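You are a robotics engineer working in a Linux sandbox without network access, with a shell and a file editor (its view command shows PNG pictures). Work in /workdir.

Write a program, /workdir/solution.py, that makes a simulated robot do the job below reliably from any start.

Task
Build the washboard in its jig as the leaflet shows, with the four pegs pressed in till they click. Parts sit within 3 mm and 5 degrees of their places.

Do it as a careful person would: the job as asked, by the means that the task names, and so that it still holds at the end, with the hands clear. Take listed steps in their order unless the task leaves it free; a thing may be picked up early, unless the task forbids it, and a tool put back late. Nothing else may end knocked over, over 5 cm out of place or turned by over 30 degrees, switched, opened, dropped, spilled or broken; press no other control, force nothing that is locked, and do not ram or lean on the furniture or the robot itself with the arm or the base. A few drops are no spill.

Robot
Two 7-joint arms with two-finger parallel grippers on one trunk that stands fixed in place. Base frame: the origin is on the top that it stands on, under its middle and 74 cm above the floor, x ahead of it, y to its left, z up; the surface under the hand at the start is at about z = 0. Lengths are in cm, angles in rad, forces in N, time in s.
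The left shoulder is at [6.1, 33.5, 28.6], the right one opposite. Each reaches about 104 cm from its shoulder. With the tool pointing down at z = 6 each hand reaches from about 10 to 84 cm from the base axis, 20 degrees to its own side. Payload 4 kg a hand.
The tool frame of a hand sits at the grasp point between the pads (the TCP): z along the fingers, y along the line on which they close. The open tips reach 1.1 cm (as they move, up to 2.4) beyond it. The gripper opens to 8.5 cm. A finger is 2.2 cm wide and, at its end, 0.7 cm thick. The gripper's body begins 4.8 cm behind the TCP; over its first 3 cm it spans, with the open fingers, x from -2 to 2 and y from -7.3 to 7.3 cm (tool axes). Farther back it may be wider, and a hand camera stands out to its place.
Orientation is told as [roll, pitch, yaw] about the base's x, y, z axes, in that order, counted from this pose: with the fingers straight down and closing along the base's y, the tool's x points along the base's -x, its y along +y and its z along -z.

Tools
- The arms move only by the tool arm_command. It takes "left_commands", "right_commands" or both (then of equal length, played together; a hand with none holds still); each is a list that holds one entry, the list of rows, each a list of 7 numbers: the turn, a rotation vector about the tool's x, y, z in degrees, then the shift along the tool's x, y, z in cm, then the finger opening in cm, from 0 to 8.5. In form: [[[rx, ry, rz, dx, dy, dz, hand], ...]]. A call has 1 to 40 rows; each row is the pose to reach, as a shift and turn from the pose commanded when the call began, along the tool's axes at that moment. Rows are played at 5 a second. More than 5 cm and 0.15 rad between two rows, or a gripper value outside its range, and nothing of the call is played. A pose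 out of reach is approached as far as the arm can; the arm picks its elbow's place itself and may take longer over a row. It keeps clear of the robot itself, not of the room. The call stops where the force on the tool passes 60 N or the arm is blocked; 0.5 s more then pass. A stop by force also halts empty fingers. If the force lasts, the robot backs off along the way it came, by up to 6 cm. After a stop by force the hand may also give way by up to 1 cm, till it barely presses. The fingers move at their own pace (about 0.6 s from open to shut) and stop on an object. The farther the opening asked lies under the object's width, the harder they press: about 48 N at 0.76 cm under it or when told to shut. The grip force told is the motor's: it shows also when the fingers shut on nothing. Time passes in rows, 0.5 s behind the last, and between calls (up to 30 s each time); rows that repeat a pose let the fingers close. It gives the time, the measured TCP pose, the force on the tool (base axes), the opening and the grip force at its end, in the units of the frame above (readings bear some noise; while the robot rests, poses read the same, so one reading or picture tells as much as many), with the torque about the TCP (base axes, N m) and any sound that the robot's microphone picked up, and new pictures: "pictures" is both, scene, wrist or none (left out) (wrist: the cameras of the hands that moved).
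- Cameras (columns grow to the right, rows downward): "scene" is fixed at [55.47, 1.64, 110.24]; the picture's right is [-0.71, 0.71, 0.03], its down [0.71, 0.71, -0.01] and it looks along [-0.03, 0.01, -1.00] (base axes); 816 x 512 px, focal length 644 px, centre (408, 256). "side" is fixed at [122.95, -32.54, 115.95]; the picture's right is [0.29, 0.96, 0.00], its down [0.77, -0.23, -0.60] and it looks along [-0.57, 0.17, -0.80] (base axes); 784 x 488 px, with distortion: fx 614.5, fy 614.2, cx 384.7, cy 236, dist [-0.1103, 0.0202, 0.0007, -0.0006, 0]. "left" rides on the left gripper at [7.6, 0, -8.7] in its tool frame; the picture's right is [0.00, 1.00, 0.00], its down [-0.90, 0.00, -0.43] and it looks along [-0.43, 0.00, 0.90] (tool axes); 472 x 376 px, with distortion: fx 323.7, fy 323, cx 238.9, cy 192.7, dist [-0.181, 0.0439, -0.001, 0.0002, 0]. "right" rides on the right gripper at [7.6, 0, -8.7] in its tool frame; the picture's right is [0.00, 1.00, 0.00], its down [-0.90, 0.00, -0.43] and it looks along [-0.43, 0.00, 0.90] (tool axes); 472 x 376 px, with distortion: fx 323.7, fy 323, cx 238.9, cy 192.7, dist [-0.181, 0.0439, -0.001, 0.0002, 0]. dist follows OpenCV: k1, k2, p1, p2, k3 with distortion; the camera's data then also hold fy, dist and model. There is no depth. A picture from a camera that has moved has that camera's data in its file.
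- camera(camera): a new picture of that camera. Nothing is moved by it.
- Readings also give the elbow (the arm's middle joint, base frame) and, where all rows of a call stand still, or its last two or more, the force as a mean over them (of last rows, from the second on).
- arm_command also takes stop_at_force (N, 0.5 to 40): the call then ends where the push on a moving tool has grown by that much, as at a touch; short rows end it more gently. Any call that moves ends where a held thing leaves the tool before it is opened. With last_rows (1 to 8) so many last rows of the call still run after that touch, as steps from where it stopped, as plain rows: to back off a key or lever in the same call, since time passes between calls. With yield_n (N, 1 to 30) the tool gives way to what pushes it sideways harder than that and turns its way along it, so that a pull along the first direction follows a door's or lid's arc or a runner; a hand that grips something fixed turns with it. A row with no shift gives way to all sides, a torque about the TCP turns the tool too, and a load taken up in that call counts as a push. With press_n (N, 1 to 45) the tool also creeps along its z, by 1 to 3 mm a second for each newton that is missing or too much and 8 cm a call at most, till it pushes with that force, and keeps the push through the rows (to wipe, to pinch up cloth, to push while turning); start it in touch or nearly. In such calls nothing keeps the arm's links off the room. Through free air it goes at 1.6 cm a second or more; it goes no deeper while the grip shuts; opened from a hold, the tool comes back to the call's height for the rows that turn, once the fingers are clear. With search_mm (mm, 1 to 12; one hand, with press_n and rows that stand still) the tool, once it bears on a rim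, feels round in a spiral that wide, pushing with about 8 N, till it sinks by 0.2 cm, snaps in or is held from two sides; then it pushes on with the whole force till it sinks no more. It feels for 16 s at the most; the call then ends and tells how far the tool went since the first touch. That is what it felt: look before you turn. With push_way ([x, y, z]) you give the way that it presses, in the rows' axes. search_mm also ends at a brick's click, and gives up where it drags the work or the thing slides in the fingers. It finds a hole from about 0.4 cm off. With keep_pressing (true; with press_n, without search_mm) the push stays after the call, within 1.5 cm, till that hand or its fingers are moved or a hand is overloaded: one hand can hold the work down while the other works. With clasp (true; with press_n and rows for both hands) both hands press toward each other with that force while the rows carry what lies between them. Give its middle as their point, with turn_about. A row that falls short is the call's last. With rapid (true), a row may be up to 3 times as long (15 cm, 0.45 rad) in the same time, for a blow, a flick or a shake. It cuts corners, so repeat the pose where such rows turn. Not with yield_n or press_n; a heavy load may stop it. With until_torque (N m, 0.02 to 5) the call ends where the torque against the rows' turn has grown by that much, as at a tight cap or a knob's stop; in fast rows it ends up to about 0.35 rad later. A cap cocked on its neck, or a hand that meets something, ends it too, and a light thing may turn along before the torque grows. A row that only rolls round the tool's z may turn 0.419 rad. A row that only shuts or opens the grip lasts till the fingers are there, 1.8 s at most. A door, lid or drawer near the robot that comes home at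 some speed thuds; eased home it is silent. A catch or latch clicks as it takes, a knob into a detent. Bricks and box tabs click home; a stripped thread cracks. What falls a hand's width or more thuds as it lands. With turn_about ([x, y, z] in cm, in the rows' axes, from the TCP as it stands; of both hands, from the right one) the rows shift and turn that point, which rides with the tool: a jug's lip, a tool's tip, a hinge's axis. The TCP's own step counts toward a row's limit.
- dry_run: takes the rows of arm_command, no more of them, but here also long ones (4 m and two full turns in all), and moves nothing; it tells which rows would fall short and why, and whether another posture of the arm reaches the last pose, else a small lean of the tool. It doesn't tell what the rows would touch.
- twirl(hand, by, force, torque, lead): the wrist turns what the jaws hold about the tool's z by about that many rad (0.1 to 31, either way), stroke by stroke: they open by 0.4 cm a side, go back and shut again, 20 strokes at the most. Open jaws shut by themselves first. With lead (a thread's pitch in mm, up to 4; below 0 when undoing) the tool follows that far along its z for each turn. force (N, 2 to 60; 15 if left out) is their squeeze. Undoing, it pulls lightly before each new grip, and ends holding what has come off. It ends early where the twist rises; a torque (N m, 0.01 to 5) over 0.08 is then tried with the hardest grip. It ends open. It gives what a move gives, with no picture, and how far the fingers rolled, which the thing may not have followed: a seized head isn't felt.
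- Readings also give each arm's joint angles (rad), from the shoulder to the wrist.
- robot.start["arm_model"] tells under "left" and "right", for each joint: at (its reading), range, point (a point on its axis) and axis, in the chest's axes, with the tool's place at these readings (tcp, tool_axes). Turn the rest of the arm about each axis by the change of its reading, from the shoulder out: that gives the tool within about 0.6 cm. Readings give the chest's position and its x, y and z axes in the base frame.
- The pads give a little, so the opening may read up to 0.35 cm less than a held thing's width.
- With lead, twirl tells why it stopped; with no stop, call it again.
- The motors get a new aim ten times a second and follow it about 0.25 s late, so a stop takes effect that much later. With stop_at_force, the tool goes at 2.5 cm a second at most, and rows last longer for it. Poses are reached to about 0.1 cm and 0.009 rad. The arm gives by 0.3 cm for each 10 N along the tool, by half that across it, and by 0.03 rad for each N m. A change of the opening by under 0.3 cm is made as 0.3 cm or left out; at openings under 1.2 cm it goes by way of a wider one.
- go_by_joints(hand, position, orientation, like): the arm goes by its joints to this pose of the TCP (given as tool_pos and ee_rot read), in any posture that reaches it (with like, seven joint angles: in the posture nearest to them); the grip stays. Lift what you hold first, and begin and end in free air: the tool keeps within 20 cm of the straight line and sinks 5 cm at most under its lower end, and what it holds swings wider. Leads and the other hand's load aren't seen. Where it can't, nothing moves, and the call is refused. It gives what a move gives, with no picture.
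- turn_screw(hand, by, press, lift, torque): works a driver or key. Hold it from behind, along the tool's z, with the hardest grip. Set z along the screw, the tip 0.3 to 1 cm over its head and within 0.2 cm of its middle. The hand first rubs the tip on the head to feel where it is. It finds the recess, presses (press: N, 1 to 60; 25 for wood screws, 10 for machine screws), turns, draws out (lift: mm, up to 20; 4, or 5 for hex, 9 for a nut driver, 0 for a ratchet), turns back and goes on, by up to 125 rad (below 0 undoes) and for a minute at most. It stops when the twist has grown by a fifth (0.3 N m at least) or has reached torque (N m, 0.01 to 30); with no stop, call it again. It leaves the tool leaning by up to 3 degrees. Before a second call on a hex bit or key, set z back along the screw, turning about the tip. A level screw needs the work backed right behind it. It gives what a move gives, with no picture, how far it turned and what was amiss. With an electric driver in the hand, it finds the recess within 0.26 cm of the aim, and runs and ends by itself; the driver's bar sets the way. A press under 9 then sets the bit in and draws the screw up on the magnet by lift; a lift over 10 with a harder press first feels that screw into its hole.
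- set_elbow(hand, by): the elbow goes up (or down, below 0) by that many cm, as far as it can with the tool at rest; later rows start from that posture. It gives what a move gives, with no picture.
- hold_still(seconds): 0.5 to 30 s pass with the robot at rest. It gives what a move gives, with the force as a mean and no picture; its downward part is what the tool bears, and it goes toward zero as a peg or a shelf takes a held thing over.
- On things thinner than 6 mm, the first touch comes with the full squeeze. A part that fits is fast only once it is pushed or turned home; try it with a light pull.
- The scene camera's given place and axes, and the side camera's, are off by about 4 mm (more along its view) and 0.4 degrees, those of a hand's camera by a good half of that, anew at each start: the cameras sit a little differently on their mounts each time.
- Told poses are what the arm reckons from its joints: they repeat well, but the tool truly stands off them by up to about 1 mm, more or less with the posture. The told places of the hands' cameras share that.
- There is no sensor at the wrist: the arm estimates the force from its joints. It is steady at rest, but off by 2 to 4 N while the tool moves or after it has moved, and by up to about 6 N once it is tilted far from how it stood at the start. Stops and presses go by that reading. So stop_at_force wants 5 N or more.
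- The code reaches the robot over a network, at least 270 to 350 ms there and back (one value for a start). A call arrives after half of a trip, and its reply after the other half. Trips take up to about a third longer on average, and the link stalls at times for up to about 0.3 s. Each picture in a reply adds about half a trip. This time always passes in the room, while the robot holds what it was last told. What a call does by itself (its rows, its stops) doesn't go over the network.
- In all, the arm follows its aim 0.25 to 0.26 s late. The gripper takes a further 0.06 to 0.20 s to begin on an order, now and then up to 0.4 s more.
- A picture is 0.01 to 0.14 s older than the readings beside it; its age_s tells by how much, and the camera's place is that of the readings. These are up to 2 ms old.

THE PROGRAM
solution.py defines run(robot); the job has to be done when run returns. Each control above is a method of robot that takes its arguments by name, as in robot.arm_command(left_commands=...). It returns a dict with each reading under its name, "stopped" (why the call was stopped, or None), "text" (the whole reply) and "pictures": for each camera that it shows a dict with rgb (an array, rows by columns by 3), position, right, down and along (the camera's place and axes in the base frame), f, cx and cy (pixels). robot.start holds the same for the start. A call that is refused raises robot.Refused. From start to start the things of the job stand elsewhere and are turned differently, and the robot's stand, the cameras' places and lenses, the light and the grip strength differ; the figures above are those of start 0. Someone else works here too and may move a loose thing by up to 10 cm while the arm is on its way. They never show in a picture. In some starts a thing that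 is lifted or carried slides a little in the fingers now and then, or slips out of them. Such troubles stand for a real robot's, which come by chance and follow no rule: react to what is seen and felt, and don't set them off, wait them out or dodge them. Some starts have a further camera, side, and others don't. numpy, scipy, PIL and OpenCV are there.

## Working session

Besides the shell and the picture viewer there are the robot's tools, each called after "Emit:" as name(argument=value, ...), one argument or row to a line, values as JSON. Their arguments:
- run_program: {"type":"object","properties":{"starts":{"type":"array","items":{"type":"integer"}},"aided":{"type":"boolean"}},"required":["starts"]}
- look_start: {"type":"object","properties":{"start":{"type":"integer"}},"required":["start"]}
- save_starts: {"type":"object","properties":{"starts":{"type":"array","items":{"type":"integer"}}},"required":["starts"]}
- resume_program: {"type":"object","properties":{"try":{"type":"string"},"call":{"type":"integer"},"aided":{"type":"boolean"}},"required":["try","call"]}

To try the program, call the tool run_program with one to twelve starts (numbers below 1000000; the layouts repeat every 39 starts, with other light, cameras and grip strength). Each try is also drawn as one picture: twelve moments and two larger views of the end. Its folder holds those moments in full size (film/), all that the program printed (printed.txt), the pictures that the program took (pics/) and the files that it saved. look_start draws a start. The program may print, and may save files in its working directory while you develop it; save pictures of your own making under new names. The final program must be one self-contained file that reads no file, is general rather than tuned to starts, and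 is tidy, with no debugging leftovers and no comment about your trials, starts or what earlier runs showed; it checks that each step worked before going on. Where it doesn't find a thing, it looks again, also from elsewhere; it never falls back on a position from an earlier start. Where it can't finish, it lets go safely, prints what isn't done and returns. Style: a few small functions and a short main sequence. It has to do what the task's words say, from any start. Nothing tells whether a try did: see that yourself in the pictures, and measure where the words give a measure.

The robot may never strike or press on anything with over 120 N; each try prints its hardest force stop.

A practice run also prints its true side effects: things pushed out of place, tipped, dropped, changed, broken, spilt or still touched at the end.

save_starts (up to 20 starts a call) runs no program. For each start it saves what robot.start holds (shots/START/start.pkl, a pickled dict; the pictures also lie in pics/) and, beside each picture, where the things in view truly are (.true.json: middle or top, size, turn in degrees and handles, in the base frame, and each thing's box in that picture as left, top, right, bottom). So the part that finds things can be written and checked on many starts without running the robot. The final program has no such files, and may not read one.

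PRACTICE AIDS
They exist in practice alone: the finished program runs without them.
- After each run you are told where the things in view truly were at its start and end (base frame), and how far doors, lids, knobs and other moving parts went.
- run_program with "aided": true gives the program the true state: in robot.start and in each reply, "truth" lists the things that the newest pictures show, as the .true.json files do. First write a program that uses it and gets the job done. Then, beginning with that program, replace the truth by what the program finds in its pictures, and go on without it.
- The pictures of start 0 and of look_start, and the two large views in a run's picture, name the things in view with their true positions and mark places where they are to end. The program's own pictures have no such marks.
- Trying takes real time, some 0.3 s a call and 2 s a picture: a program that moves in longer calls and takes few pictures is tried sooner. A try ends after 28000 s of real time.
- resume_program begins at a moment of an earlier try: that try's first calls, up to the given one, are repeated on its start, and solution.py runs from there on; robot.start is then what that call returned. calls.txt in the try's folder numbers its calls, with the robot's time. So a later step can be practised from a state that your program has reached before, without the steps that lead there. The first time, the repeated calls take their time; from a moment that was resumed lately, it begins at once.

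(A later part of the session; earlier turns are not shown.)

```bash
cd /workdir && cat src/40_arm.py; cat dev/log.py
```

```text
# ---------------------------------------------------------------- arms

DOWN = frame(axes=np.diag([-1.0, 1.0, -1.0]))   # the tool at roll, pitch and yaw 0
OPEN = 8.5
CARRY = 8.0                                     # loads go this high over the table, in case they slide in the fingers


def tip_reach(opening):
    """How far the finger tips reach beyond the TCP."""
    return np.interp(opening, [0, 2.5, 4.5, 6.5, 8.5], [2.4, 2.33, 2.12, 1.72, 1.1])


def finger_boxes(opening):
    """What the fingers hide from the hand's camera, in the tool's frame."""
    tip, half = tip_reach(opening), opening / 2
    return [box((0, side * y, z), size) for side in (-1, 1) for y, z, size in (
        (half + 0.35, tip - 1.9, (1.15, 0.45, 2.0)), (half + 1.0, tip - 2.3, (0.95, 0.45, 1.8)),
        (half + 1.9, tip - 5.6, (1.9, 1.9, 2.1)))]


def hand_balls(opening):
    """Balls (x, y, z, radius) that stand for the fingers and for the rest of the hand, in the tool's frame."""
    tip, half = tip_reach(opening), opening / 2
    finger = [(x, half + y, tip - z, 0.04) for x in np.linspace(-1.1, 1.1, 5)
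              for y, z in ((0, 0), (0.7, 0), (0, 0.7), (1.3, 0.7), (0, 1.5), (1.3, 1.5))]
    finger += [(x, half + 0.65, tip - z, 0.7) for x in (-0.5, 0.5) for z in (2.2, 3.2)]
    finger += [(x, y, z, 1.0) for x in (-0.8, 0.8) for y, z in (
        (half + 1.0, tip - 4.5), (half + 2.2, tip - 4.8), (3.2 + 0.7 * half, tip - 6.5), (5.4 + 0.25 * half, -6.8))]
    body = [(0, 0, -6.9, 2.1), (-4.2, 0, -10, 2.6), (8, 0, -10, 2.5), (6, -2.5, -15, 3), (6, 2.5, -15, 3)]
    body += [(0, 0, -z, 4.3 if z < 20 else 5.5) for z in (11, 15, 19, 23, 27, 31)]
    return np.r_[finger, np.multiply(finger, [1, -1, 1, 1])], np.array(body)


class Arm:
    """One arm: its readings, its reach and its plain moves."""

    def __init__(self, robot, hand):
        self.robot, self.hand, self.reply = robot, hand, robot.start
        self.aim, self.opening = self.pose, OPEN
        self.camera = inv(self.pose) @ View(robot.start["pictures"][hand]).told
        self.mount = np.eye(4)               # the camera's true pose in its told one
        self.load, self.hold = None, None    # what is in the hand, and its pose in the tool's frame
        self.width = 0.0                     # of the load, between the fingers
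        self.clicked = False                 # whether a peg has been heard to snap in
        model = robot.start["arm_model"][hand]
        shoulder, elbow, wrist = np.array(model["point"])[[1, 3, 5]]
        self.shoulder = shoulder + robot.start["chest position"]
        self.lengths = norm(elbow - shoulder), norm(wrist - elbow), norm(model["tcp"] - wrist)
        self.signs, turned = [], np.eye(3)
        for axis, angle in zip(model["axis"], model["at"]):
            straight = turned.T @ axis
            self.signs.append(np.sign(straight.sum()))
            turned = turned @ turn(*straight * angle)[:3, :3]

    def reading(self, name):
        return self.reply[f"{self.hand}_{name}"]

    @property
    def pose(self):
        return frame(self.reading("tool_pos"), Rotation.from_euler("xyz", self.reading("ee_rot")).as_matrix()) @ DOWN

    @property
    def gap(self):
        return self.reading("finger_gap")

    def posture(self, poses):
        """For an array of tool poses, with the elbow up: joint angles, elbow, wrist, and room left in the joints."""
        upper, fore, hand = self.lengths
        wrist = poses[:, :3, 3] - hand * poses[:, :3, 2]
        out = wrist - self.shoulder
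        span, bearing = norm(out, axis=1), np.arctan2(out[:, 1], out[:, 0])
        bend = np.arccos(np.clip((span ** 2 - upper ** 2 - fore ** 2) / (2 * upper * fore), -1, 1))
        lean = np.arccos(out[:, 2] / span) - np.arctan2(fore * np.sin(bend), upper + fore * np.cos(bend))
        elbow = self.shoulder + Rotation.from_euler("ZY", np.c_[bearing, lean]).apply(upper * UP)
        rest = Rotation.from_euler("ZY", np.c_[bearing, lean + bend]).inv().as_matrix() @ poses[:, :3, :3]
        roll, flex = np.arctan2(rest[:, 1, 2], rest[:, 0, 2]), np.arccos(np.clip(rest[:, 2, 2], -1, 1))
        spin = np.arctan2(-rest[:, 2, 1], rest[:, 2, 0])
        room = np.min([(upper + fore - 0.9 - span) / 10, (span - 30) / 10, (norm(out[:, :2], axis=1) - 12) / 10,
                       1.9 - np.abs(roll), flex - 0.35, 1.97 - flex, 2.8 - np.abs(spin)], axis=0)
        return np.c_[bearing, lean, 0 * lean, bend, roll, flex, spin] * self.signs, elbow, wrist, room

    def across(self, poses):
        """For an array of tool poses: a cost for reaching over to the other arm's side."""
        return np.maximum(0, -np.sign(self.shoulder[1]) * poses[:, 1, 3] - 15) / 20

    def drawn_in(self, poses):
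        """The poses, with those beyond the arm's reach moved level toward the shoulder."""
        upper, fore, hand = self.lengths
        out = poses[:, :3, 3] - hand * poses[:, :3, 2] - self.shoulder
        radius = norm(out[:, :2], axis=1)
        limit = np.sqrt(np.maximum((upper + fore - 1.0) ** 2 - out[:, 2] ** 2, 1)) - 0.6 * np.maximum(out[:, 2] - 27, 0)
        poses = poses.copy()
        poses[:, :2, 3] -= out[:, :2] * np.maximum(0, 1 - limit / radius)[:, None]
        return poses

    def raised(self, pose, by):
        return self.drawn_in((shift(z=by) @ pose)[None])[0]

    def clearance(self, poses, opening, boxes, carried=np.zeros((0, 3))):
        """For an array of tool poses: how near hand, arm and carried points come to the boxes."""
        _, elbow, wrist, _ = self.posture(poses)
        links = np.stack([elbow + (end - elbow) * k for end in (wrist, self.shoulder) for k in (0.2, 0.4, 0.6, 0.8)], 1)
        free = gaps(links, 5, boxes)
        for balls in filter(len, (*hand_balls(opening), np.pad(carried, ((0, 0), (0, 1))))):
            centres = balls[:, :3] @ poses[:, :3, :3].transpose(0, 2, 1) + poses[:, None, :3, 3]
            free = np.minimum(free, gaps(centres, balls[:, 3], boxes))
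        return free

    def play(self, poses, **options):
        """Run through the poses; True if nothing stopped the arm."""
        for first in range(0, len(poses), 24):
            changes = np.array([untwist(inv(self.aim) @ pose) for pose in poses[first:first + 24]])
            openings = np.full(len(changes), min(self.opening, OPEN))
            rows = np.c_[np.degrees(changes[:, 3:]), changes[:, :3], openings].tolist()
            self.reply = self.robot.arm_command(**{f"{self.hand}_commands": [rows]}, **options)
            self.clicked |= "snap" in str(self.reply.get("heard"))
            done = not self.reply["stopped"] and "out of reach" not in self.reply["text"]
            self.aim = poses[first:first + 24][-1] if done and "press_n" not in options else self.pose
            if self.load:
                self.load.pose = self.pose @ self.hold
                if self.gap < min(0.7, self.width / 2):
                    lost, self.load = self.load, None
                    raise Stuck(f"the {lost.kind} slipped out of the hand", lost)
            if not done:
                return False
        return True

    def arrive(self, poses):
        """Run through poses in free air, and learn from where the arm ends how its aim lies."""
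        turned = np.cumsum([angle_between(a, b) for a, b in zip([self.aim, *poses], poses)])
        for stretch in np.split(np.array([*poses, poses[-1]]), np.flatnonzero(np.diff(turned // 1.0)) + 1):
            start = self.aim
            if not self.play(stretch):
                why = self.reply["stopped"] or "out of reach"
                self.retrace([start, *stretch])
                raise Stuck(f"the {self.hand} arm was stopped on its way: {why}")
            if turned[-1] > 0.3 and abs(self.reading("joint angles")[2]) > 0.3:     # turning the hand lowers the elbow
                self.reply = self.robot.set_elbow(hand=self.hand, by=15)
        error = untwist(inv(self.aim) @ self.pose)
        self.aim = self.aim @ twist(error * (1 if norm(error[:3]) > 0.2 else 0.4))

    def retrace(self, way):
        """Go back a little along the poses by which the arm came to a stop."""
        reached = np.argmin([distance(pose, self.aim) + 30 * angle_between(pose, self.aim) for pose in way])
        back = [self.aim, *way[:max(reached, 1)][::-1][:3]]
        self.play([pose for a, b in zip(back, back[1:]) for pose in line(a, b, 2.5)])

    def go(self, pose, step=2.5):
        self.arrive(line(self.aim, pose, step))

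    def rise_to(self, height):
        self.play(line(self.aim, self.raised(self.aim, max(0, height - self.aim[2, 3])), 2.5))

    def load_boxes(self):
        return placed(self.hold, self.load.shape.boxes) if self.load else []

    def way_to(self, pose, boxes):
        return route(self, self.aim, pose, boxes, max(self.gap, self.opening), self.load_boxes())

    def travel(self, pose, boxes):
        poses = self.way_to(pose, boxes)
        if poses is None:
            raise Stuck(f"the {self.hand} arm has no free way")
        self.arrive(poses)

    def feel(self, pose, force, step=0.12):
        """Move gently to the pose; True if it met no such force."""
        return self.play(line(self.aim, pose, step), stop_at_force=force)

    def settle(self, pose, tips):
        """Hover at the pose, with the tips (points in the tool's frame) as exactly over their places as may be.

        The arm leaves out very small steps, so each correction is made by way of a larger one.
        """
        places, aim = apply(pose, tips), pose
        about = frame(places.mean(0))
        levers = np.cross(UP, places - places.mean(0))
        for tolerance in np.linspace(0.02, 0.05, 7):
            if not self.play([*line(self.aim, about @ level(0, 0, 0.5, 0.03) @ inv(about) @ aim, 2), aim, aim]):
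                raise Stuck(f"the {self.hand} arm was stopped over its place")
            miss = (places - apply(self.pose, tips)) * [1, 1, 0]
            if norm(miss, axis=1).max() < tolerance:
                return
            yaw = np.sum(levers * miss) / (np.sum(levers ** 2) + 20)
            aim = about @ level(*0.7 * miss.mean(0), 0.7 * yaw) @ inv(about) @ aim

    def set_opening(self, opening):
        self.opening = opening
        self.play([self.aim] * 3)

    def go_by_joints(self, pose):
        angles = Rotation.from_matrix((pose @ DOWN)[:3, :3]).as_euler("xyz")
        self.reply = self.robot.go_by_joints(hand=self.hand, position=pose[:3, 3].tolist(), orientation=angles.tolist(),
                                             like=self.posture(pose[None])[0][0].tolist())
        self.aim = self.pose
        self.go(pose)

    def look(self, at_load=False):
        picture = self.robot.camera(camera=self.hand)["pictures"][self.hand]
        tool = View(picture).told @ inv(self.camera)
        in_front = [*finger_boxes(self.gap), *([] if at_load else self.load_boxes())]
        return View(picture, self.mount, tool, placed(tool, in_front))

    def looking_at(self, point, axes, away):
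        """The tool pose with these axes that has the point in the middle of the picture, so far away."""
        camera = frame(axes=axes[:3, :3]) @ self.camera
        return frame(point - away * camera[:3, 2] - camera[:3, 3], axes[:3, :3])


def lean_and_yaw(pose):
    lean = swing(-UP, pose[:3, 2])
    return lean, heading(turn(*-lean) @ pose @ DOWN)


def arch(start, end, height, winding):
    """Poses that rise to a height, cross over while they turn the given way round, and come down."""
    (lean, yaw), (end_lean, end_yaw) = lean_and_yaw(start), lean_and_yaw(end)
    spin = wrap(end_yaw - yaw) + 2 * np.pi * winding
    top, end_top = shift(z=height - start[2, 3]) @ start, shift(z=height - end[2, 3]) @ end
    count = int(max(distance(top, end_top) / 2.5, (abs(spin) + norm(end_lean - lean)) / 0.13)) + 1
    across = [frame(top[:3, 3] + k * (end_top - top)[:3, 3]) @ turn(*lean + k * (end_lean - lean))
              @ turn(z=yaw + k * spin) @ DOWN for k in np.linspace(0, 1, count + 1)[1:]]
    return np.array([*line(start, top, 2.5), *across, *line(end_top, end, 2.5)])


def route(arm, start, end, boxes, opening, load=(), margins=(1.5, 0.5, 0.2)):
    """A free way from one tool pose to another, as low as may be; None if there is none.

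    load is the boxes of what the hand carries, in the tool's frame.
    """
    carried = box_points(load)
    lowest = max(start[2, 3], end[2, 3])
    if len(carried) and norm((end - start)[:2, 3]) > 9:
        lowest = max(lowest, start[2, 3] + CARRY - apply(start, carried)[:, 2].min())
    heights = [*np.arange(lowest, max(lowest, 42) + 1, 3), *np.arange(lowest - 5, 22, -5)]
    spin = wrap(lean_and_yaw(end)[1] - lean_and_yaw(start)[1])
    for margin, height, winding in product(margins, heights, (0, -np.sign(spin))):
        poses = arm.drawn_in(arch(start, end, height, winding))
        poses[-1] = end
        if arm.posture(poses)[3].min() < min(0, arm.posture(start[None])[3][0]) - 0.1:
            continue
        from_ends = np.minimum(*(norm(poses[:, :3, 3] - pose[:3, 3], axis=1) for pose in (start, end)))
        if np.all(arm.clearance(poses, opening, boxes, carried) > np.minimum(margin, 0.25 * from_ends - 0.3)):
            return [pose for a, b in zip([start, *poses], poses) for pose in line(a, b, 4.5, 0.14)]
    return None



# ======== DEV HOOKS
import pickle as _pk, os as _os
_print=print;_LOG=open('log.txt','w')
def print(*a,**k):
    _print(*a,file=_LOG,flush=True)
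    if not str(a[0]).startswith((' ','==','##')): _print(*a)
np.set_printoptions(precision=2,suppress=True,linewidth=200)
_N=[0]; _B=[None]
def _s(T):
    u=untwist(T); return '[%.2f %.2f %.2f | %.1f %.1f %.1f]'%(*u[:3],*np.degrees(u[3:]))
def _t(T):
    l,y=lean_and_yaw(T); return '[%.2f %.2f %.2f | lean %.1f %.1f yaw %.1f]'%(*T[:3,3],*np.degrees(l[:2]),np.degrees(y))
_play=Arm.play
def _logplay(self,poses,**o):
    try: ok=_play(self,poses,**o)
    except Stuck as e: ok=e
    r=self.reply;h=self.hand
    ex=[l for l in r['text'].split('\n') if not l.startswith(('left_','right_','time','chest','left joints allow','right joints allow','stops so'))]
    e=untwist(inv(poses[-1])@self.pose)
    print('  t%.0f %s n%d %s err[%.2f %.2f %.2f|%.1f %.1f %.1f] F%s T%s gap %.2f/%.0f q3=%.1f q7=%.1f'%(r['time'],h[0],len(poses),_t(self.pose),*e[:3],*np.degrees(e[3:]),r[h+'_contact_force'],r[h+'_ft_torque'],self.gap,r[h+'_grasp_force'],r[h+'_joint angles'][2],r[h+'_joint angles'][6]),o or '',' | '.join(ex)[:400])
    if isinstance(ok,Stuck): raise ok
    return ok
Arm.play=_logplay
_look=Arm.look
def _loglook(self,*a,**k):
    v=_look(self,*a,**k);_N[0]+=1;v.n=_N[0];v.saved=1
    _pk.dump(dict(pic=v.pic,mount=inv(v.told)@v.pose,tool=v.tool,fingers=v.fingers,hand=self.hand),open('view%03d.pkl'%v.n,'wb'))
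    return v
Arm.look=_loglook
_vinit=View.__init__
def _loginit(self,picture,*a,**k):
    _vinit(self,picture,*a,**k);self.pic=picture
View.__init__=_loginit
_F=[0]
_FITS=[];_QUIET=[0];_INH=[0]
_ml=Bench.measure_load
def _logml(self,*a,**k):
    _INH[0]=1
    try: return _ml(self,*a,**k)
    finally: _INH[0]=0
Bench.measure_load=_logml

class _Counted:
    def __init__(s,robot,n=0): s._r=robot;s.n=n;s.start=robot.start;s.Refused=robot.Refused
    def __getattr__(s,k):
        f=getattr(s._r,k)
        def g(*a,**kw):
            s.n+=1;r=f(*a,**kw)
            if k in('set_elbow','go_by_joints'): h=kw['hand'];print('  t%.0f'%r['time'],k,h,'q3=%.2f'%r[h+'_joint angles'][2],r[h+'_tool_pos'],r[h+'_elbow'],r['stopped'],' | '.join(l for l in r['text'].split('\n') if not l.startswith(('left_','right_','time','chest')))[:200])
            return r
        return g
def checkpoint(bench):
    r=bench.robot
    def strip(o): return {k:v for k,v in vars(o).items() if k not in('robot','arms','shape')}
    things=[(t.kind,strip(t)) for t in bench.things]
    st=dict(things=things,arms=[{**strip(a),'reply':{k:v for k,v in a.reply.items() if k not in('pictures','truth')},'load':bench.things.index(a.load) if a.load else None} for a in bench.arms],n=r.n,bench=dict(tried=bench.tried,leads=bench.leads,refuted=[(t.kind,t.pose) for t in bench.refuted],hints=[(t.kind,t.pose) for t in bench.hints]))
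    _pk.dump(st,open('ck%03d.pkl'%r.n,'wb'));print('== checkpoint',r.n,[t.kind for t in bench.things if t.built][-1:])
def restore(robot,st):
    b=Bench.__new__(Bench);b.robot=_Counted(robot,st['n']);b.things=[];b.arms=[];b.leads={};b.refuted=[];b.hints=[];b.tried=[];vars(b).update(st.get('bench',{}))
    for k in('refuted','hints'): setattr(b,k,[Thing(*x) for x in getattr(b,k)])
    for k,d in st['things']:
        t=Thing(k,d['pose']);vars(t).update(d);b.things.append(t)
    for d in st['arms']:
        a=Arm.__new__(Arm);a.width=0;vars(a).update(d);a.robot=b.robot;a.load=None if d['load'] is None else b.things[d['load']];b.arms.append(a)
    b.bases=[box((*place[:2],15),(5.5,5.5,15)) for place in (0*UP,*(arm.shoulder for arm in b.arms))]
    return b

_Bi=Bench.__init__
def _binit(self,robot): _Bi(self,_Counted(robot))
Bench.__init__=_binit
def _ck(name):
    f=globals()[name]
    def g(bench,*a,**k):
        checkpoint(bench);print('####',name,*[x.kind for x in a if hasattr(x,'kind')][:1]);return f(bench,*a,**k)
    globals()[name]=g
for _n in ('put_in','start_peg','press','survey'): _ck(_n)
def _quiet(name):
    f=globals()[name]
    def g(*a,**k):
        _QUIET[0]+=1
        try: return f(*a,**k)
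        finally: _QUIET[0]-=1
    globals()[name]=g
_fit=fit
def fit(views,thing,*a,**k):
    r=_fit(views,thing,*a,**k)
    if not _QUIET[0]: _note(views,thing,*r,a[1],None,a[0],'PLAIN')
    return r
_quiet('confirm');_quiet('refit');_quiet('best_fit');_quiet('peg_at')
def _note(views,thing,pose,sup,boxes,pivot,spread,tag=''):
    if _QUIET[0]: return
    pv=thing.pose if pivot is None else pivot;_F[0]+=1
    print('    fit#%d %s%s %s views %s sup %.2f -> %s delta %s'%(_F[0],thing.kind,' INHAND' if _INH[0] else '',tag,[getattr(v,'n',0) for v in views],sup,_s(pose),_s(inv(pv)@pose@inv(thing.pose)@pv)))
    _FITS.append(dict(views=[getattr(v,'n',0) for v in views],kind=thing.kind,prior=thing.pose,pose=pose,sup=sup,spread=spread,boxes=list(boxes),pivot=pivot,fallen=thing.fallen))
    with open('fits.pkl','ab') as f: _pk.dump(_FITS[-1],f)
_refit=refit;_best=best_fit;_peg_at=peg_at;_confirm=confirm
def refit(views,thing,spread,boxes,pivot=None,starts=()):
    r=_refit(views,thing,spread,boxes,pivot,starts);_note(views,thing,*r,boxes,pivot,spread);return r
def best_fit(views,thing,boxes):
    r=_best(views,thing,boxes);_note(views,thing,*r,boxes,None,None,'BEST');return r
def peg_at(views,head,boxes):
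    r=_peg_at(views,head,boxes);_note(views,Thing('peg',frame(head)),*r,boxes,None,None,'AT %s axis %s'%(head,r[0][:3,2]));return r
def confirm(views,guesses,known,count):
    r=_confirm(views,guesses,known,count)
    for t in r: print('  FOUND',t.kind,'fallen'*t.fallen,_s(t.pose),'axis',t.pose[:3,2],'score/odds',[(round(float(s),2),round(float(o),2)) for o,g,s in guesses if g is t])
    if len(r)<count and guesses: print('  NOTFOUND',guesses[0][1].kind,count-len(r),'views',[getattr(v,'n',0) for v in views])
    return r
_survey=survey
def survey(bench):
    _survey(bench)
    for a in bench.arms: print('  mount',untwist(a.mount)*[1,1,1,1e3,1e3,1e3])
_settle=Arm.settle
def _logsettle(self,pose,tips):
    _settle(self,pose,tips);print('    settled miss',(apply(self.pose,tips)-apply(pose,tips))[[0,-1]].ravel(),'feet',apply(self.pose,tips)[[0,-1]].ravel())
Arm.settle=_logsettle
def _hs(seat,arm): return (apply(arm.pose@arm.hold,seat.feet)-apply(seat.where(),seat.feet))[:,2]
_lower=lower;_ease=ease_home
def lower(bench,arm,seat,height,*a):
    r=_lower(bench,arm,seat,height,*a);print('    LOWER',seat.kind,'to %.2f'%height,r,'heights',_hs(seat,arm));return r
def ease_home(bench,arm,seat):
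    r=_ease(bench,arm,seat);print('    EASE',seat.kind,r,'heights',_hs(seat,arm));return r
_pick=pick
def pick(bench,c):
    print('    PICK',c.part.kind,c.arm.hand,'slant %.0f w%.1f'%(np.degrees(np.arccos(np.clip(-c.grasp[2,2],-1,1))),c.openings[1]),_s(c.pose),_t(c.pose@c.grasp));return _pick(bench,c)
_set_down=set_down
def set_down(bench,arm,pose):
    print('    SETDOWN',arm.load.kind,_s(pose));return _set_down(bench,arm,pose)
_drag=drag
def drag(bench,part):
    p=part.pose;checkpoint(bench);r=_drag(bench,part);print('    DRAG',part.kind,r,_s(p),'by',(part.pose-p)[:3,3]);return r
_rwu=right_way_up
def right_way_up(bench,rail):
    r=_rwu(bench,rail);print('    WAYUP axis',r[:3,2]);return r
import traceback as _tb
_run=run
def run(robot):
    try: _run(robot)
    except Exception as e:
        print('  '+_tb.format_exc());print('CRASH',repr(e)[:150])
```

```bash
cd /workdir && cat src/50_find.py; cat t_pegre.py
```

```text
# ---------------------------------------------------------------- finding things

TABLE = box((50, 0, -10), (200, 200, 10))
WHOLE_TABLE = (45, -5), (40, 50)                # its middle and half its size
CELL = 1 / 3                                    # of the maps that things are looked for in
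DARK, BRIGHT, RED, PALE = (-1, 0, 0), (1, 0, 0), (1, -1, 0), (-1, 1, 0)   # weights of log red, green and blue
GREY, PLUM = (-1, 0, 1), (1, -2, 1)
PEG_TINT = PLUM, 0.12                           # and by how much a peg has more of it than what is around it


def ring(inner, outer, z, counts, x=0.0, y=0.0):
    """Pairs of points, one on an inner and one on an outer rectangle."""
    pairs = []
    for side in (-1, 1):
        pairs += [((x + k, y + side * inner[1], z), (x + k, y + side * outer[1], z))
                  for k in np.linspace(-inner[0], inner[0], counts[0] + 2)[1:-1]]
        pairs += [((x + side * inner[0], y + k, z), (x + side * outer[0], y + k, z))
                  for k in np.linspace(-inner[1], inner[1], counts[1] + 2)[1:-1]]
    return pairs


def cue(tint, contrast, share, *pairs):
    """In each pair of points the first has more of the tint, by about the contrast, in this share of the views."""
    return tint, contrast, share, np.concatenate(pairs).astype(float)


def tray_look(least, half_x, half_y, counts):
    rim = ring((half_x - 0.6, half_y - 0.6), (half_x + 0.6, half_y + 0.6), 0.6, counts)
    return Look(least, [0], 120, [cue(PALE, 0.1, 0.5, rim)])


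def lying_look(tint, contrast, pairs, lie):
    return Look(0.36, pairs[0][0][2] + UNDER, 72, [cue(tint, contrast, 0.5, pairs)], lie)


# How a thing looks from above: the least merit of a find, the heights and the number of headings to try,
# the cues, and the thing's pose in the level frame that the cues are given in.
Look = namedtuple("Look", "least heights headings cues lie", defaults=[np.eye(4)])
UNDER = np.array([0, 0.9, 2, 3.2])              # how high what a fallen part lies on may be
LABELS = [((x, 3, 1), (x, -3, 1)) for x in (-16.8, -16, -15.2, -14.4, 14.8, 15.6, 16.4, 17.2)]
SHEET = [ring((19.5, 0), (23, 6), z, (count, 1), y=z / 2 - 9.4) for z, count in ((8, 0), (16, 0), (24, 6))]
LEG_CUES = [cue(DARK, 0.9, 0.5, *(ring((0.2, 0.25), (1.15, 1.2), 1, (1, 1), x) for x in MORTISES))]
EDGE_CUES = [cue(RED, 0.12, 0.5, ring((16.4, 0.5), (18.2, 2.2), 1.6, (12, 2)))]
RAIL_CUES = [cue(DARK, 0.7, 0.6, ring((0, 0), (0.55, 0.55), RAIL_END, (1, 1))),
             cue(RED, 0.15, 0.9, *(ring((0.3, 0.3), (2.6, 2.6), z, (1, 1)) for z in (-4.4, 0.6, 5.6)))]
HEAD_CUES = [cue(*tint, 0.6, ring((0.5, 0.5), (1.5, 1.5), 0, (3, 3))) for tint in ((DARK, 0.35), PEG_TINT)]
BOARD_CUES = [cue(RED, 0.4, 0.5, *(ring((2.4, 0), (3.8, 2.5), z, (3, 1)) for z in (-2.3, 1.7, 5.7)))]
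PANEL_CUES = [cue(GREY, 0.3, 0.8, *(ring((5.5, 0), (7, 2.5), z, (4, 1)) for z in (-2.3, 1.7, 5.7)))]
LAID_OUT = {
    "jig": Look(0.25, [0], 180, [cue(DARK, 0.5, 0.5, ring((18.2, 3.2), (19.8, 4.8), 0.5, (10, 4)), LABELS)]),
    "leaflet": Look(0.15, [0], 90, [cue(GREY, 0.4, 0.8, ring((19.5, 8.2), (22.5, 11.2), 0, (8, 4)), *SHEET)]),
    "leg": Look(0.4, [1.8], 240, LEG_CUES),
    "rail": Look(0.22, [9.4], 1, RAIL_CUES),
    "head board": Look(0.25, [7.3], 72, BOARD_CUES),
    "ribbed panel": Look(0.18, [7.3], 72, PANEL_CUES),
    "rail tray": tray_look(0.18, 6.5, 12, (6, 10)),
    "leg tray": tray_look(0.15, 18.5, 6, (14, 5)),
    "panel tray": tray_look(0.18, 7.5, 8.5, (7, 8)),
}
FALLEN = {
    "leg": [Look(0.36, 1 + UNDER, 240, LEG_CUES), Look(0.4, 1.6 + UNDER, 240, EDGE_CUES, ON_EDGE)],
    "rail": [Look(0.22, RAIL_END + UNDER, 1, RAIL_CUES),
             lying_look(BRIGHT, 0.2, ring((7, 0.8), (7.2, 1.7), 1.2, (8, 0)), turn(y=np.pi / 2)),
             lying_look(DARK, 0.4, ring((7, 0), (7, 0.8), 1.2, (8, 0)), turn(y=np.pi / 2))],     # with a groove on top
    "head board": [lying_look(RED, 0.4, ring((2.3, 5.8), (3.7, 7.2), 0.3, (3, 6)), turn(x=np.pi / 2))],
    "ribbed panel": [lying_look(GREY, 0.4, ring((5.3, 5.6), (6.9, 7.3), 0.3, (5, 5)), turn(x=np.pi / 2))],
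    "peg": [Look(0.3, [0.8, 1.7, 2.9], 1, HEAD_CUES, shift(z=-PEG_HALF / 2))],
}
PEG_ON_TOP = FALLEN["peg"][0]._replace(heights=[19])


def tint_map(views, tinted, points, share):
    """The tint that a share of the views has at a grid of points; NaN where none shows them."""
    layers = np.sort([sample(image, view.pixels(points)) for view, image in zip(views, tinted)], axis=0)
    rank = np.maximum(np.isfinite(layers).sum(0, keepdims=True) - 1, 0) * (1 - share)
    return np.mean([np.take_along_axis(layers, k.astype(int), 0)[0] for k in (rank, rank + 0.5)], axis=0)


def scan(views, look, middle, half, masks, count):
    """For each height of a look: the poses in a rectangle of the table that best have it, with scores from 0 to 1."""
    yaws = np.arange(look.headings) * 2 * np.pi / look.headings
    corner, (rows, columns) = np.subtract(middle[:2], half), (int(2 * size / CELL) for size in half)
    tints = [[view.tinted(tint, masks) / contrast for view in views] for tint, contrast, _, _ in look.cues]
    for height in look.heights:
        scores = np.zeros((len(yaws), rows, columns), np.float32)
        for tinted, (_, _, share, pairs) in zip(tints, look.cues):
            margin = int(norm(pairs[..., :2], axis=-1).max() / CELL) + 2
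            ground = corner + CELL * (np.dstack(np.indices((rows + 2 * margin, columns + 2 * margin))) - margin)
            for z in np.unique(pairs[..., 2]):
                plane = tint_map(views, tinted, np.dstack([ground, np.full(ground.shape[:2], height + z)]), share)
                in_plane = pairs[pairs[:, 0, 2] == z]
                for yaw, score in zip(yaws, scores):
                    for ends in np.rint(apply(turn(z=yaw), in_plane)[..., :2] / CELL).astype(int) + margin:
                        more, less = (plane[i:i + rows, j:j + columns] for i, j in ends)
                        score += np.fmin(np.fmax(more - less, 0), 1) / (len(pairs) * len(look.cues))
        best = scores.max(0)
        peaks = np.argwhere(best == cv2.dilate(best, np.ones((9, 9))))
        for i, j in peaks[np.argsort(-best[tuple(peaks.T)])[:count]]:
            pose = level(*corner + CELL * np.array([i, j]), height, yaws[scores[:, i, j].argmax()])
            yield pose @ look.lie, best[i, j]


SWAYS = [shift(y=y + 6.5 * lean) @ turn(lean, 0, yaw)
         for y, lean, yaw in product((-1.2, 0, 1.2), (-0.04, 0.04), (-0.15, 0, 0.15))]
RIBS = [shift(count * RIB) for count in (-2, -1, 1, 2)]
TILTS = [turn(*0.2 * axis) for axis in (*np.eye(3), *-np.eye(3))]
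CHANGES = {   # by kind, and whether it has fallen: the changes of a pose that a fit does not find by itself
    ("leaflet", False): [shift(y=y) for y in (-1.5, 1.5)],
    ("leg", False): [shift(z=-0.8), *(shift(z=-0.3) @ turn(roll) for roll in (-0.25, 0.25))],
    ("rail", False): [turn(z=k * np.pi / 6) for k in range(1, 6)],
    ("head board", False): SWAYS,
    ("ribbed panel", False): SWAYS + RIBS,
    ("leg", True): [*TILTS, turn(y=-0.1), turn(y=0.1), shift(z=-0.8), shift(z=0.8)],
    ("rail", True): [*TILTS, shift(z=-1.5), shift(z=1.5), *(turn(z=k * np.pi / 6) for k in range(1, 6))],
    ("head board", True): [*TILTS, shift(y=-0.8), shift(y=0.8)],
    ("ribbed panel", True): [*TILTS, shift(y=-0.8), shift(y=0.8), turn(y=np.pi / 2), *RIBS],
}


def best_fit(views, thing, boxes):
    """The best fit near the thing's last pose, or near those that its likely changes lead to."""
    changes = [np.eye(4), *CHANGES.get((thing.kind, thing.fallen), [])]
    best = thing.pose, 0.0
    for _ in range(3):
        start = best[0]
        fits = [fit(views, Thing(thing.kind, start @ change), thing.spread, boxes) for change in changes]
        best = best_of([best, *fits])
        if best[1] < 0.15 or (distance(best[0], start) < 0.3 and angle_between(best[0], start) < 0.1):
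            break
    return best


def apart(a, b):
    return norm((a.pose - b.pose)[:3, 3] * [1, 1, 0.5]) > 1.6


def credit(thing, boxes, slack):
    """1 for a thing that may lie where it is; less if it would be in the air, or sunk into the table or the boxes."""
    if not thing.fallen:
        return 1
    if thing.kind == "peg":
        return 1 if 0.2 < gaps(head_of(thing.pose)[None, None], 0, [TABLE, *boxes], 4)[0] < 3 else 0.5
    points = box_points(thing.boxes(), 1)
    here, lower = gaps(np.array([points, points - slack * UP]), 0, [TABLE, *boxes])
    return 1 if here > -slack and lower < min(0, here - 0.1) else 0.6


def surest(rated, count):
    """So many of the things with the highest ratings, no two in one place; each entry begins with rating and thing."""
    kept = []
    for entry in sorted(rated, key=lambda entry: -entry[0]):
        if len(kept) < count and all(apart(entry[1], other[1]) for other in kept):
            kept.append(entry)
    return kept


def confirm(views, guesses, known, count):
    """So many of the guesses, the surest first, as far as the edges in the pictures bear them out.

    A guess is a rating, a thing, and its score in units of the least merit. Pegs are too small for
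    this: they are taken on their score.
    """
    finds = []
    for rating, thing, score in sorted(guesses, key=lambda guess: -guess[0]):
        if score > 1 and (len(finds) < count or rating > finds[-1][0]):
            thing.pose, support = (thing.pose, 1) if thing.kind == "peg" else best_fit(views, thing, known)
            support *= credit(thing, known, 0.6)
            if score * support > 1:
                finds = surest([*finds, (rating * support, thing)], count)
    return [thing for _, thing in finds]


def hole_seen(views, end, boxes):
    """Above 0 if the pictures show a hole in the end of a tenon, below 0 if they show it plain, else 0."""
    spots = np.array([(x, y, 0.02) for x, y in product(np.linspace(-0.3, 0.3, 13), repeat=2)])
    crosses, votes = apply(end, spots[:, None] + 0.46 * np.r_[[0 * UP], np.eye(2, 3), -np.eye(2, 3)]), []
    for view in views:
        squareness = (view.eye - end[:3, 3]) @ end[:3, 2] / norm(view.eye - end[:3, 3])
        if squareness > 0.3 and view.shows(apply(end, spots), boxes).mean() > 0.7:
            shades = np.log(sample(cv2.GaussianBlur(view.rgb[..., 0], (0, 0), 0.8), view.pixels(crosses)) + 8)
            darker = (shades[:, 1:] - shades[:, :1]).min(1).max()
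            votes.append(squareness * np.clip(darker / 0.06 - 1, -1, 1))
    return np.mean(votes or 0)


def head_of(pose):
    return apply(pose, PEG_HALF / 2 * UP)


def peg_pose(head, slant, yaw):
    return frame(head) @ turn(z=yaw) @ turn(y=slant) @ shift(z=-PEG_HALF / 2)


def at_rest(pose, boxes):
    """A peg's pose set plumb or level if it nearly is, and with its head on what is under it.

    Of a plumb peg the pictures show only the head: if that is high, the peg stands on its shank.
    """
    head, slant = head_of(pose), np.arccos(np.clip(pose[2, 2], -1, 1))
    column = head * [1, 1, 0] + np.arange(0, head[2], 0.02)[:, None] * UP
    ground = column[gaps(column[:, None], 0, boxes) < 0, 2].max(initial=0)
    if min(slant, np.pi - slant) < 0.3:
        slant = np.pi * (max(ground, head[2] - PEG_HALF / 2) < 1.9)
    elif abs(slant - np.pi / 2) < 0.08:
        slant = np.pi / 2
    radii, heights = np.array([Peg.radii[3:], Peg.heights[3:]])
    resting = ground + np.max(radii * np.sin(slant) - (heights - PEG_HALF / 2) * np.cos(slant))
    head[2] = resting if abs(resting - head[2]) < 0.7 else head[2]
    return peg_pose(head, slant, np.arctan2(pose[1, 2], pose[0, 2]))


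def stands_out(views, thing, boxes):
    """How much of the thing's outline is clearly darker inside than outside, from 0 to 1."""
    steps = [np.zeros(30)]
    for view, edges in (sighting(view, thing, thing.pose, boxes) for view in views):
        if len(edges):
            pixels, _, normals, darker = drawn_edges(view, edges, inv(view.pose) @ thing.pose)
            inside, outside = sample(view.rgb[..., 0], np.array([pixels + by * darker * normals for by in (2.5, -2.5)]))
            steps.append(np.clip((outside - inside) / CLEAR, -1, 1))
    return np.concatenate(steps).mean()


def peg_at(views, near, boxes):
    """The pose of a peg whose head is near this point, and how well the pictures bear it out.

    Its colour tells it from its shadow; its edges then give the exact place.
    """
    def resting(pictures, pose, freedom, reaches):
        spread = freedom * np.array([0.4, 0.4, 0.4, 0.2, 0.2, 0.001])
        pose = at_rest(fit(pictures, Thing("peg", pose), spread, boxes, reaches=reaches, play=0.05)[0], boxes)
        spread = freedom * np.array([0.4, 0.4, 0.001, 0.001, 0.001, 0.15])
        return fit(pictures, Thing("peg", pose), spread, boxes, frame(head_of(pose)), reaches=reaches[-3:], play=0.05)

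    def rated(pose):
        pose, support = resting(views, pose, 0.3, (2.5, 2, 2))
        peg = Thing("peg", pose, True)
        return pose, (0.7 * stands_out(plum, peg, boxes) + 0.3 * support) * credit(peg, boxes, 0)

    plum = [view.in_tint(*PEG_TINT) for view in views]
    slants = [(slant, k * 2 * np.pi / count)
              for slant, count in ((0, 1), (1, 10), (np.pi / 2, 12), (2.2, 8), (np.pi, 1)) for k in range(count)]
    look = Look(0, np.maximum(near[2] + np.array([-1, 0, 1]), 0.6), 1, HEAD_CUES)
    starts = [peg_pose(spot[:3, 3], *way) for spot, _ in scan(views, look, near, (2.5, 2.5), [], 1) for way in slants]
    best = best_of([rated(resting(plum, start, 1, (8, 5, 3, 2, 2))[0]) for start in starts])
    for _ in range(2):
        best = best_of([best, *(rated(frame(0.2 * way[:3, 0]) @ best[0]) for way in AROUND[::4])])
    return best


from showfit import *
from multiprocessing import Pool
S=pickle.load(open('v/pegset.pkl','rb'));S=[s for s in S if int(s['d'][5:8])>=30]
sl=lambda p:np.degrees(np.arccos(np.clip(p[2,2],-1,1)))
S=[s for k,s in enumerate(S) if s['old'][1]>.42 and (round(sl(s['old'][0])) not in (0,90,180) or k%3==0)]
def f(s):
    return peg_at([loadview(s['d'],n) for n in s['views']],s['near'],s['boxes'])
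if __name__=='__main__':
    R=Pool().map(f,S);pickle.dump(R,open('v/pegre.pkl','wb'));print(len(S))
    for s,(p,u) in zip(S,R):
        o,ou=s['old']
        if abs(sl(p)-sl(o))>1 or round(sl(p)) not in (0,90,180): print(s['d'][5:],s['k'],'old %.0f %.2f new %.0f %.2f'%(sl(o),ou,sl(p),u),head_of(p),None if s['true'] is None else s['true'])
```

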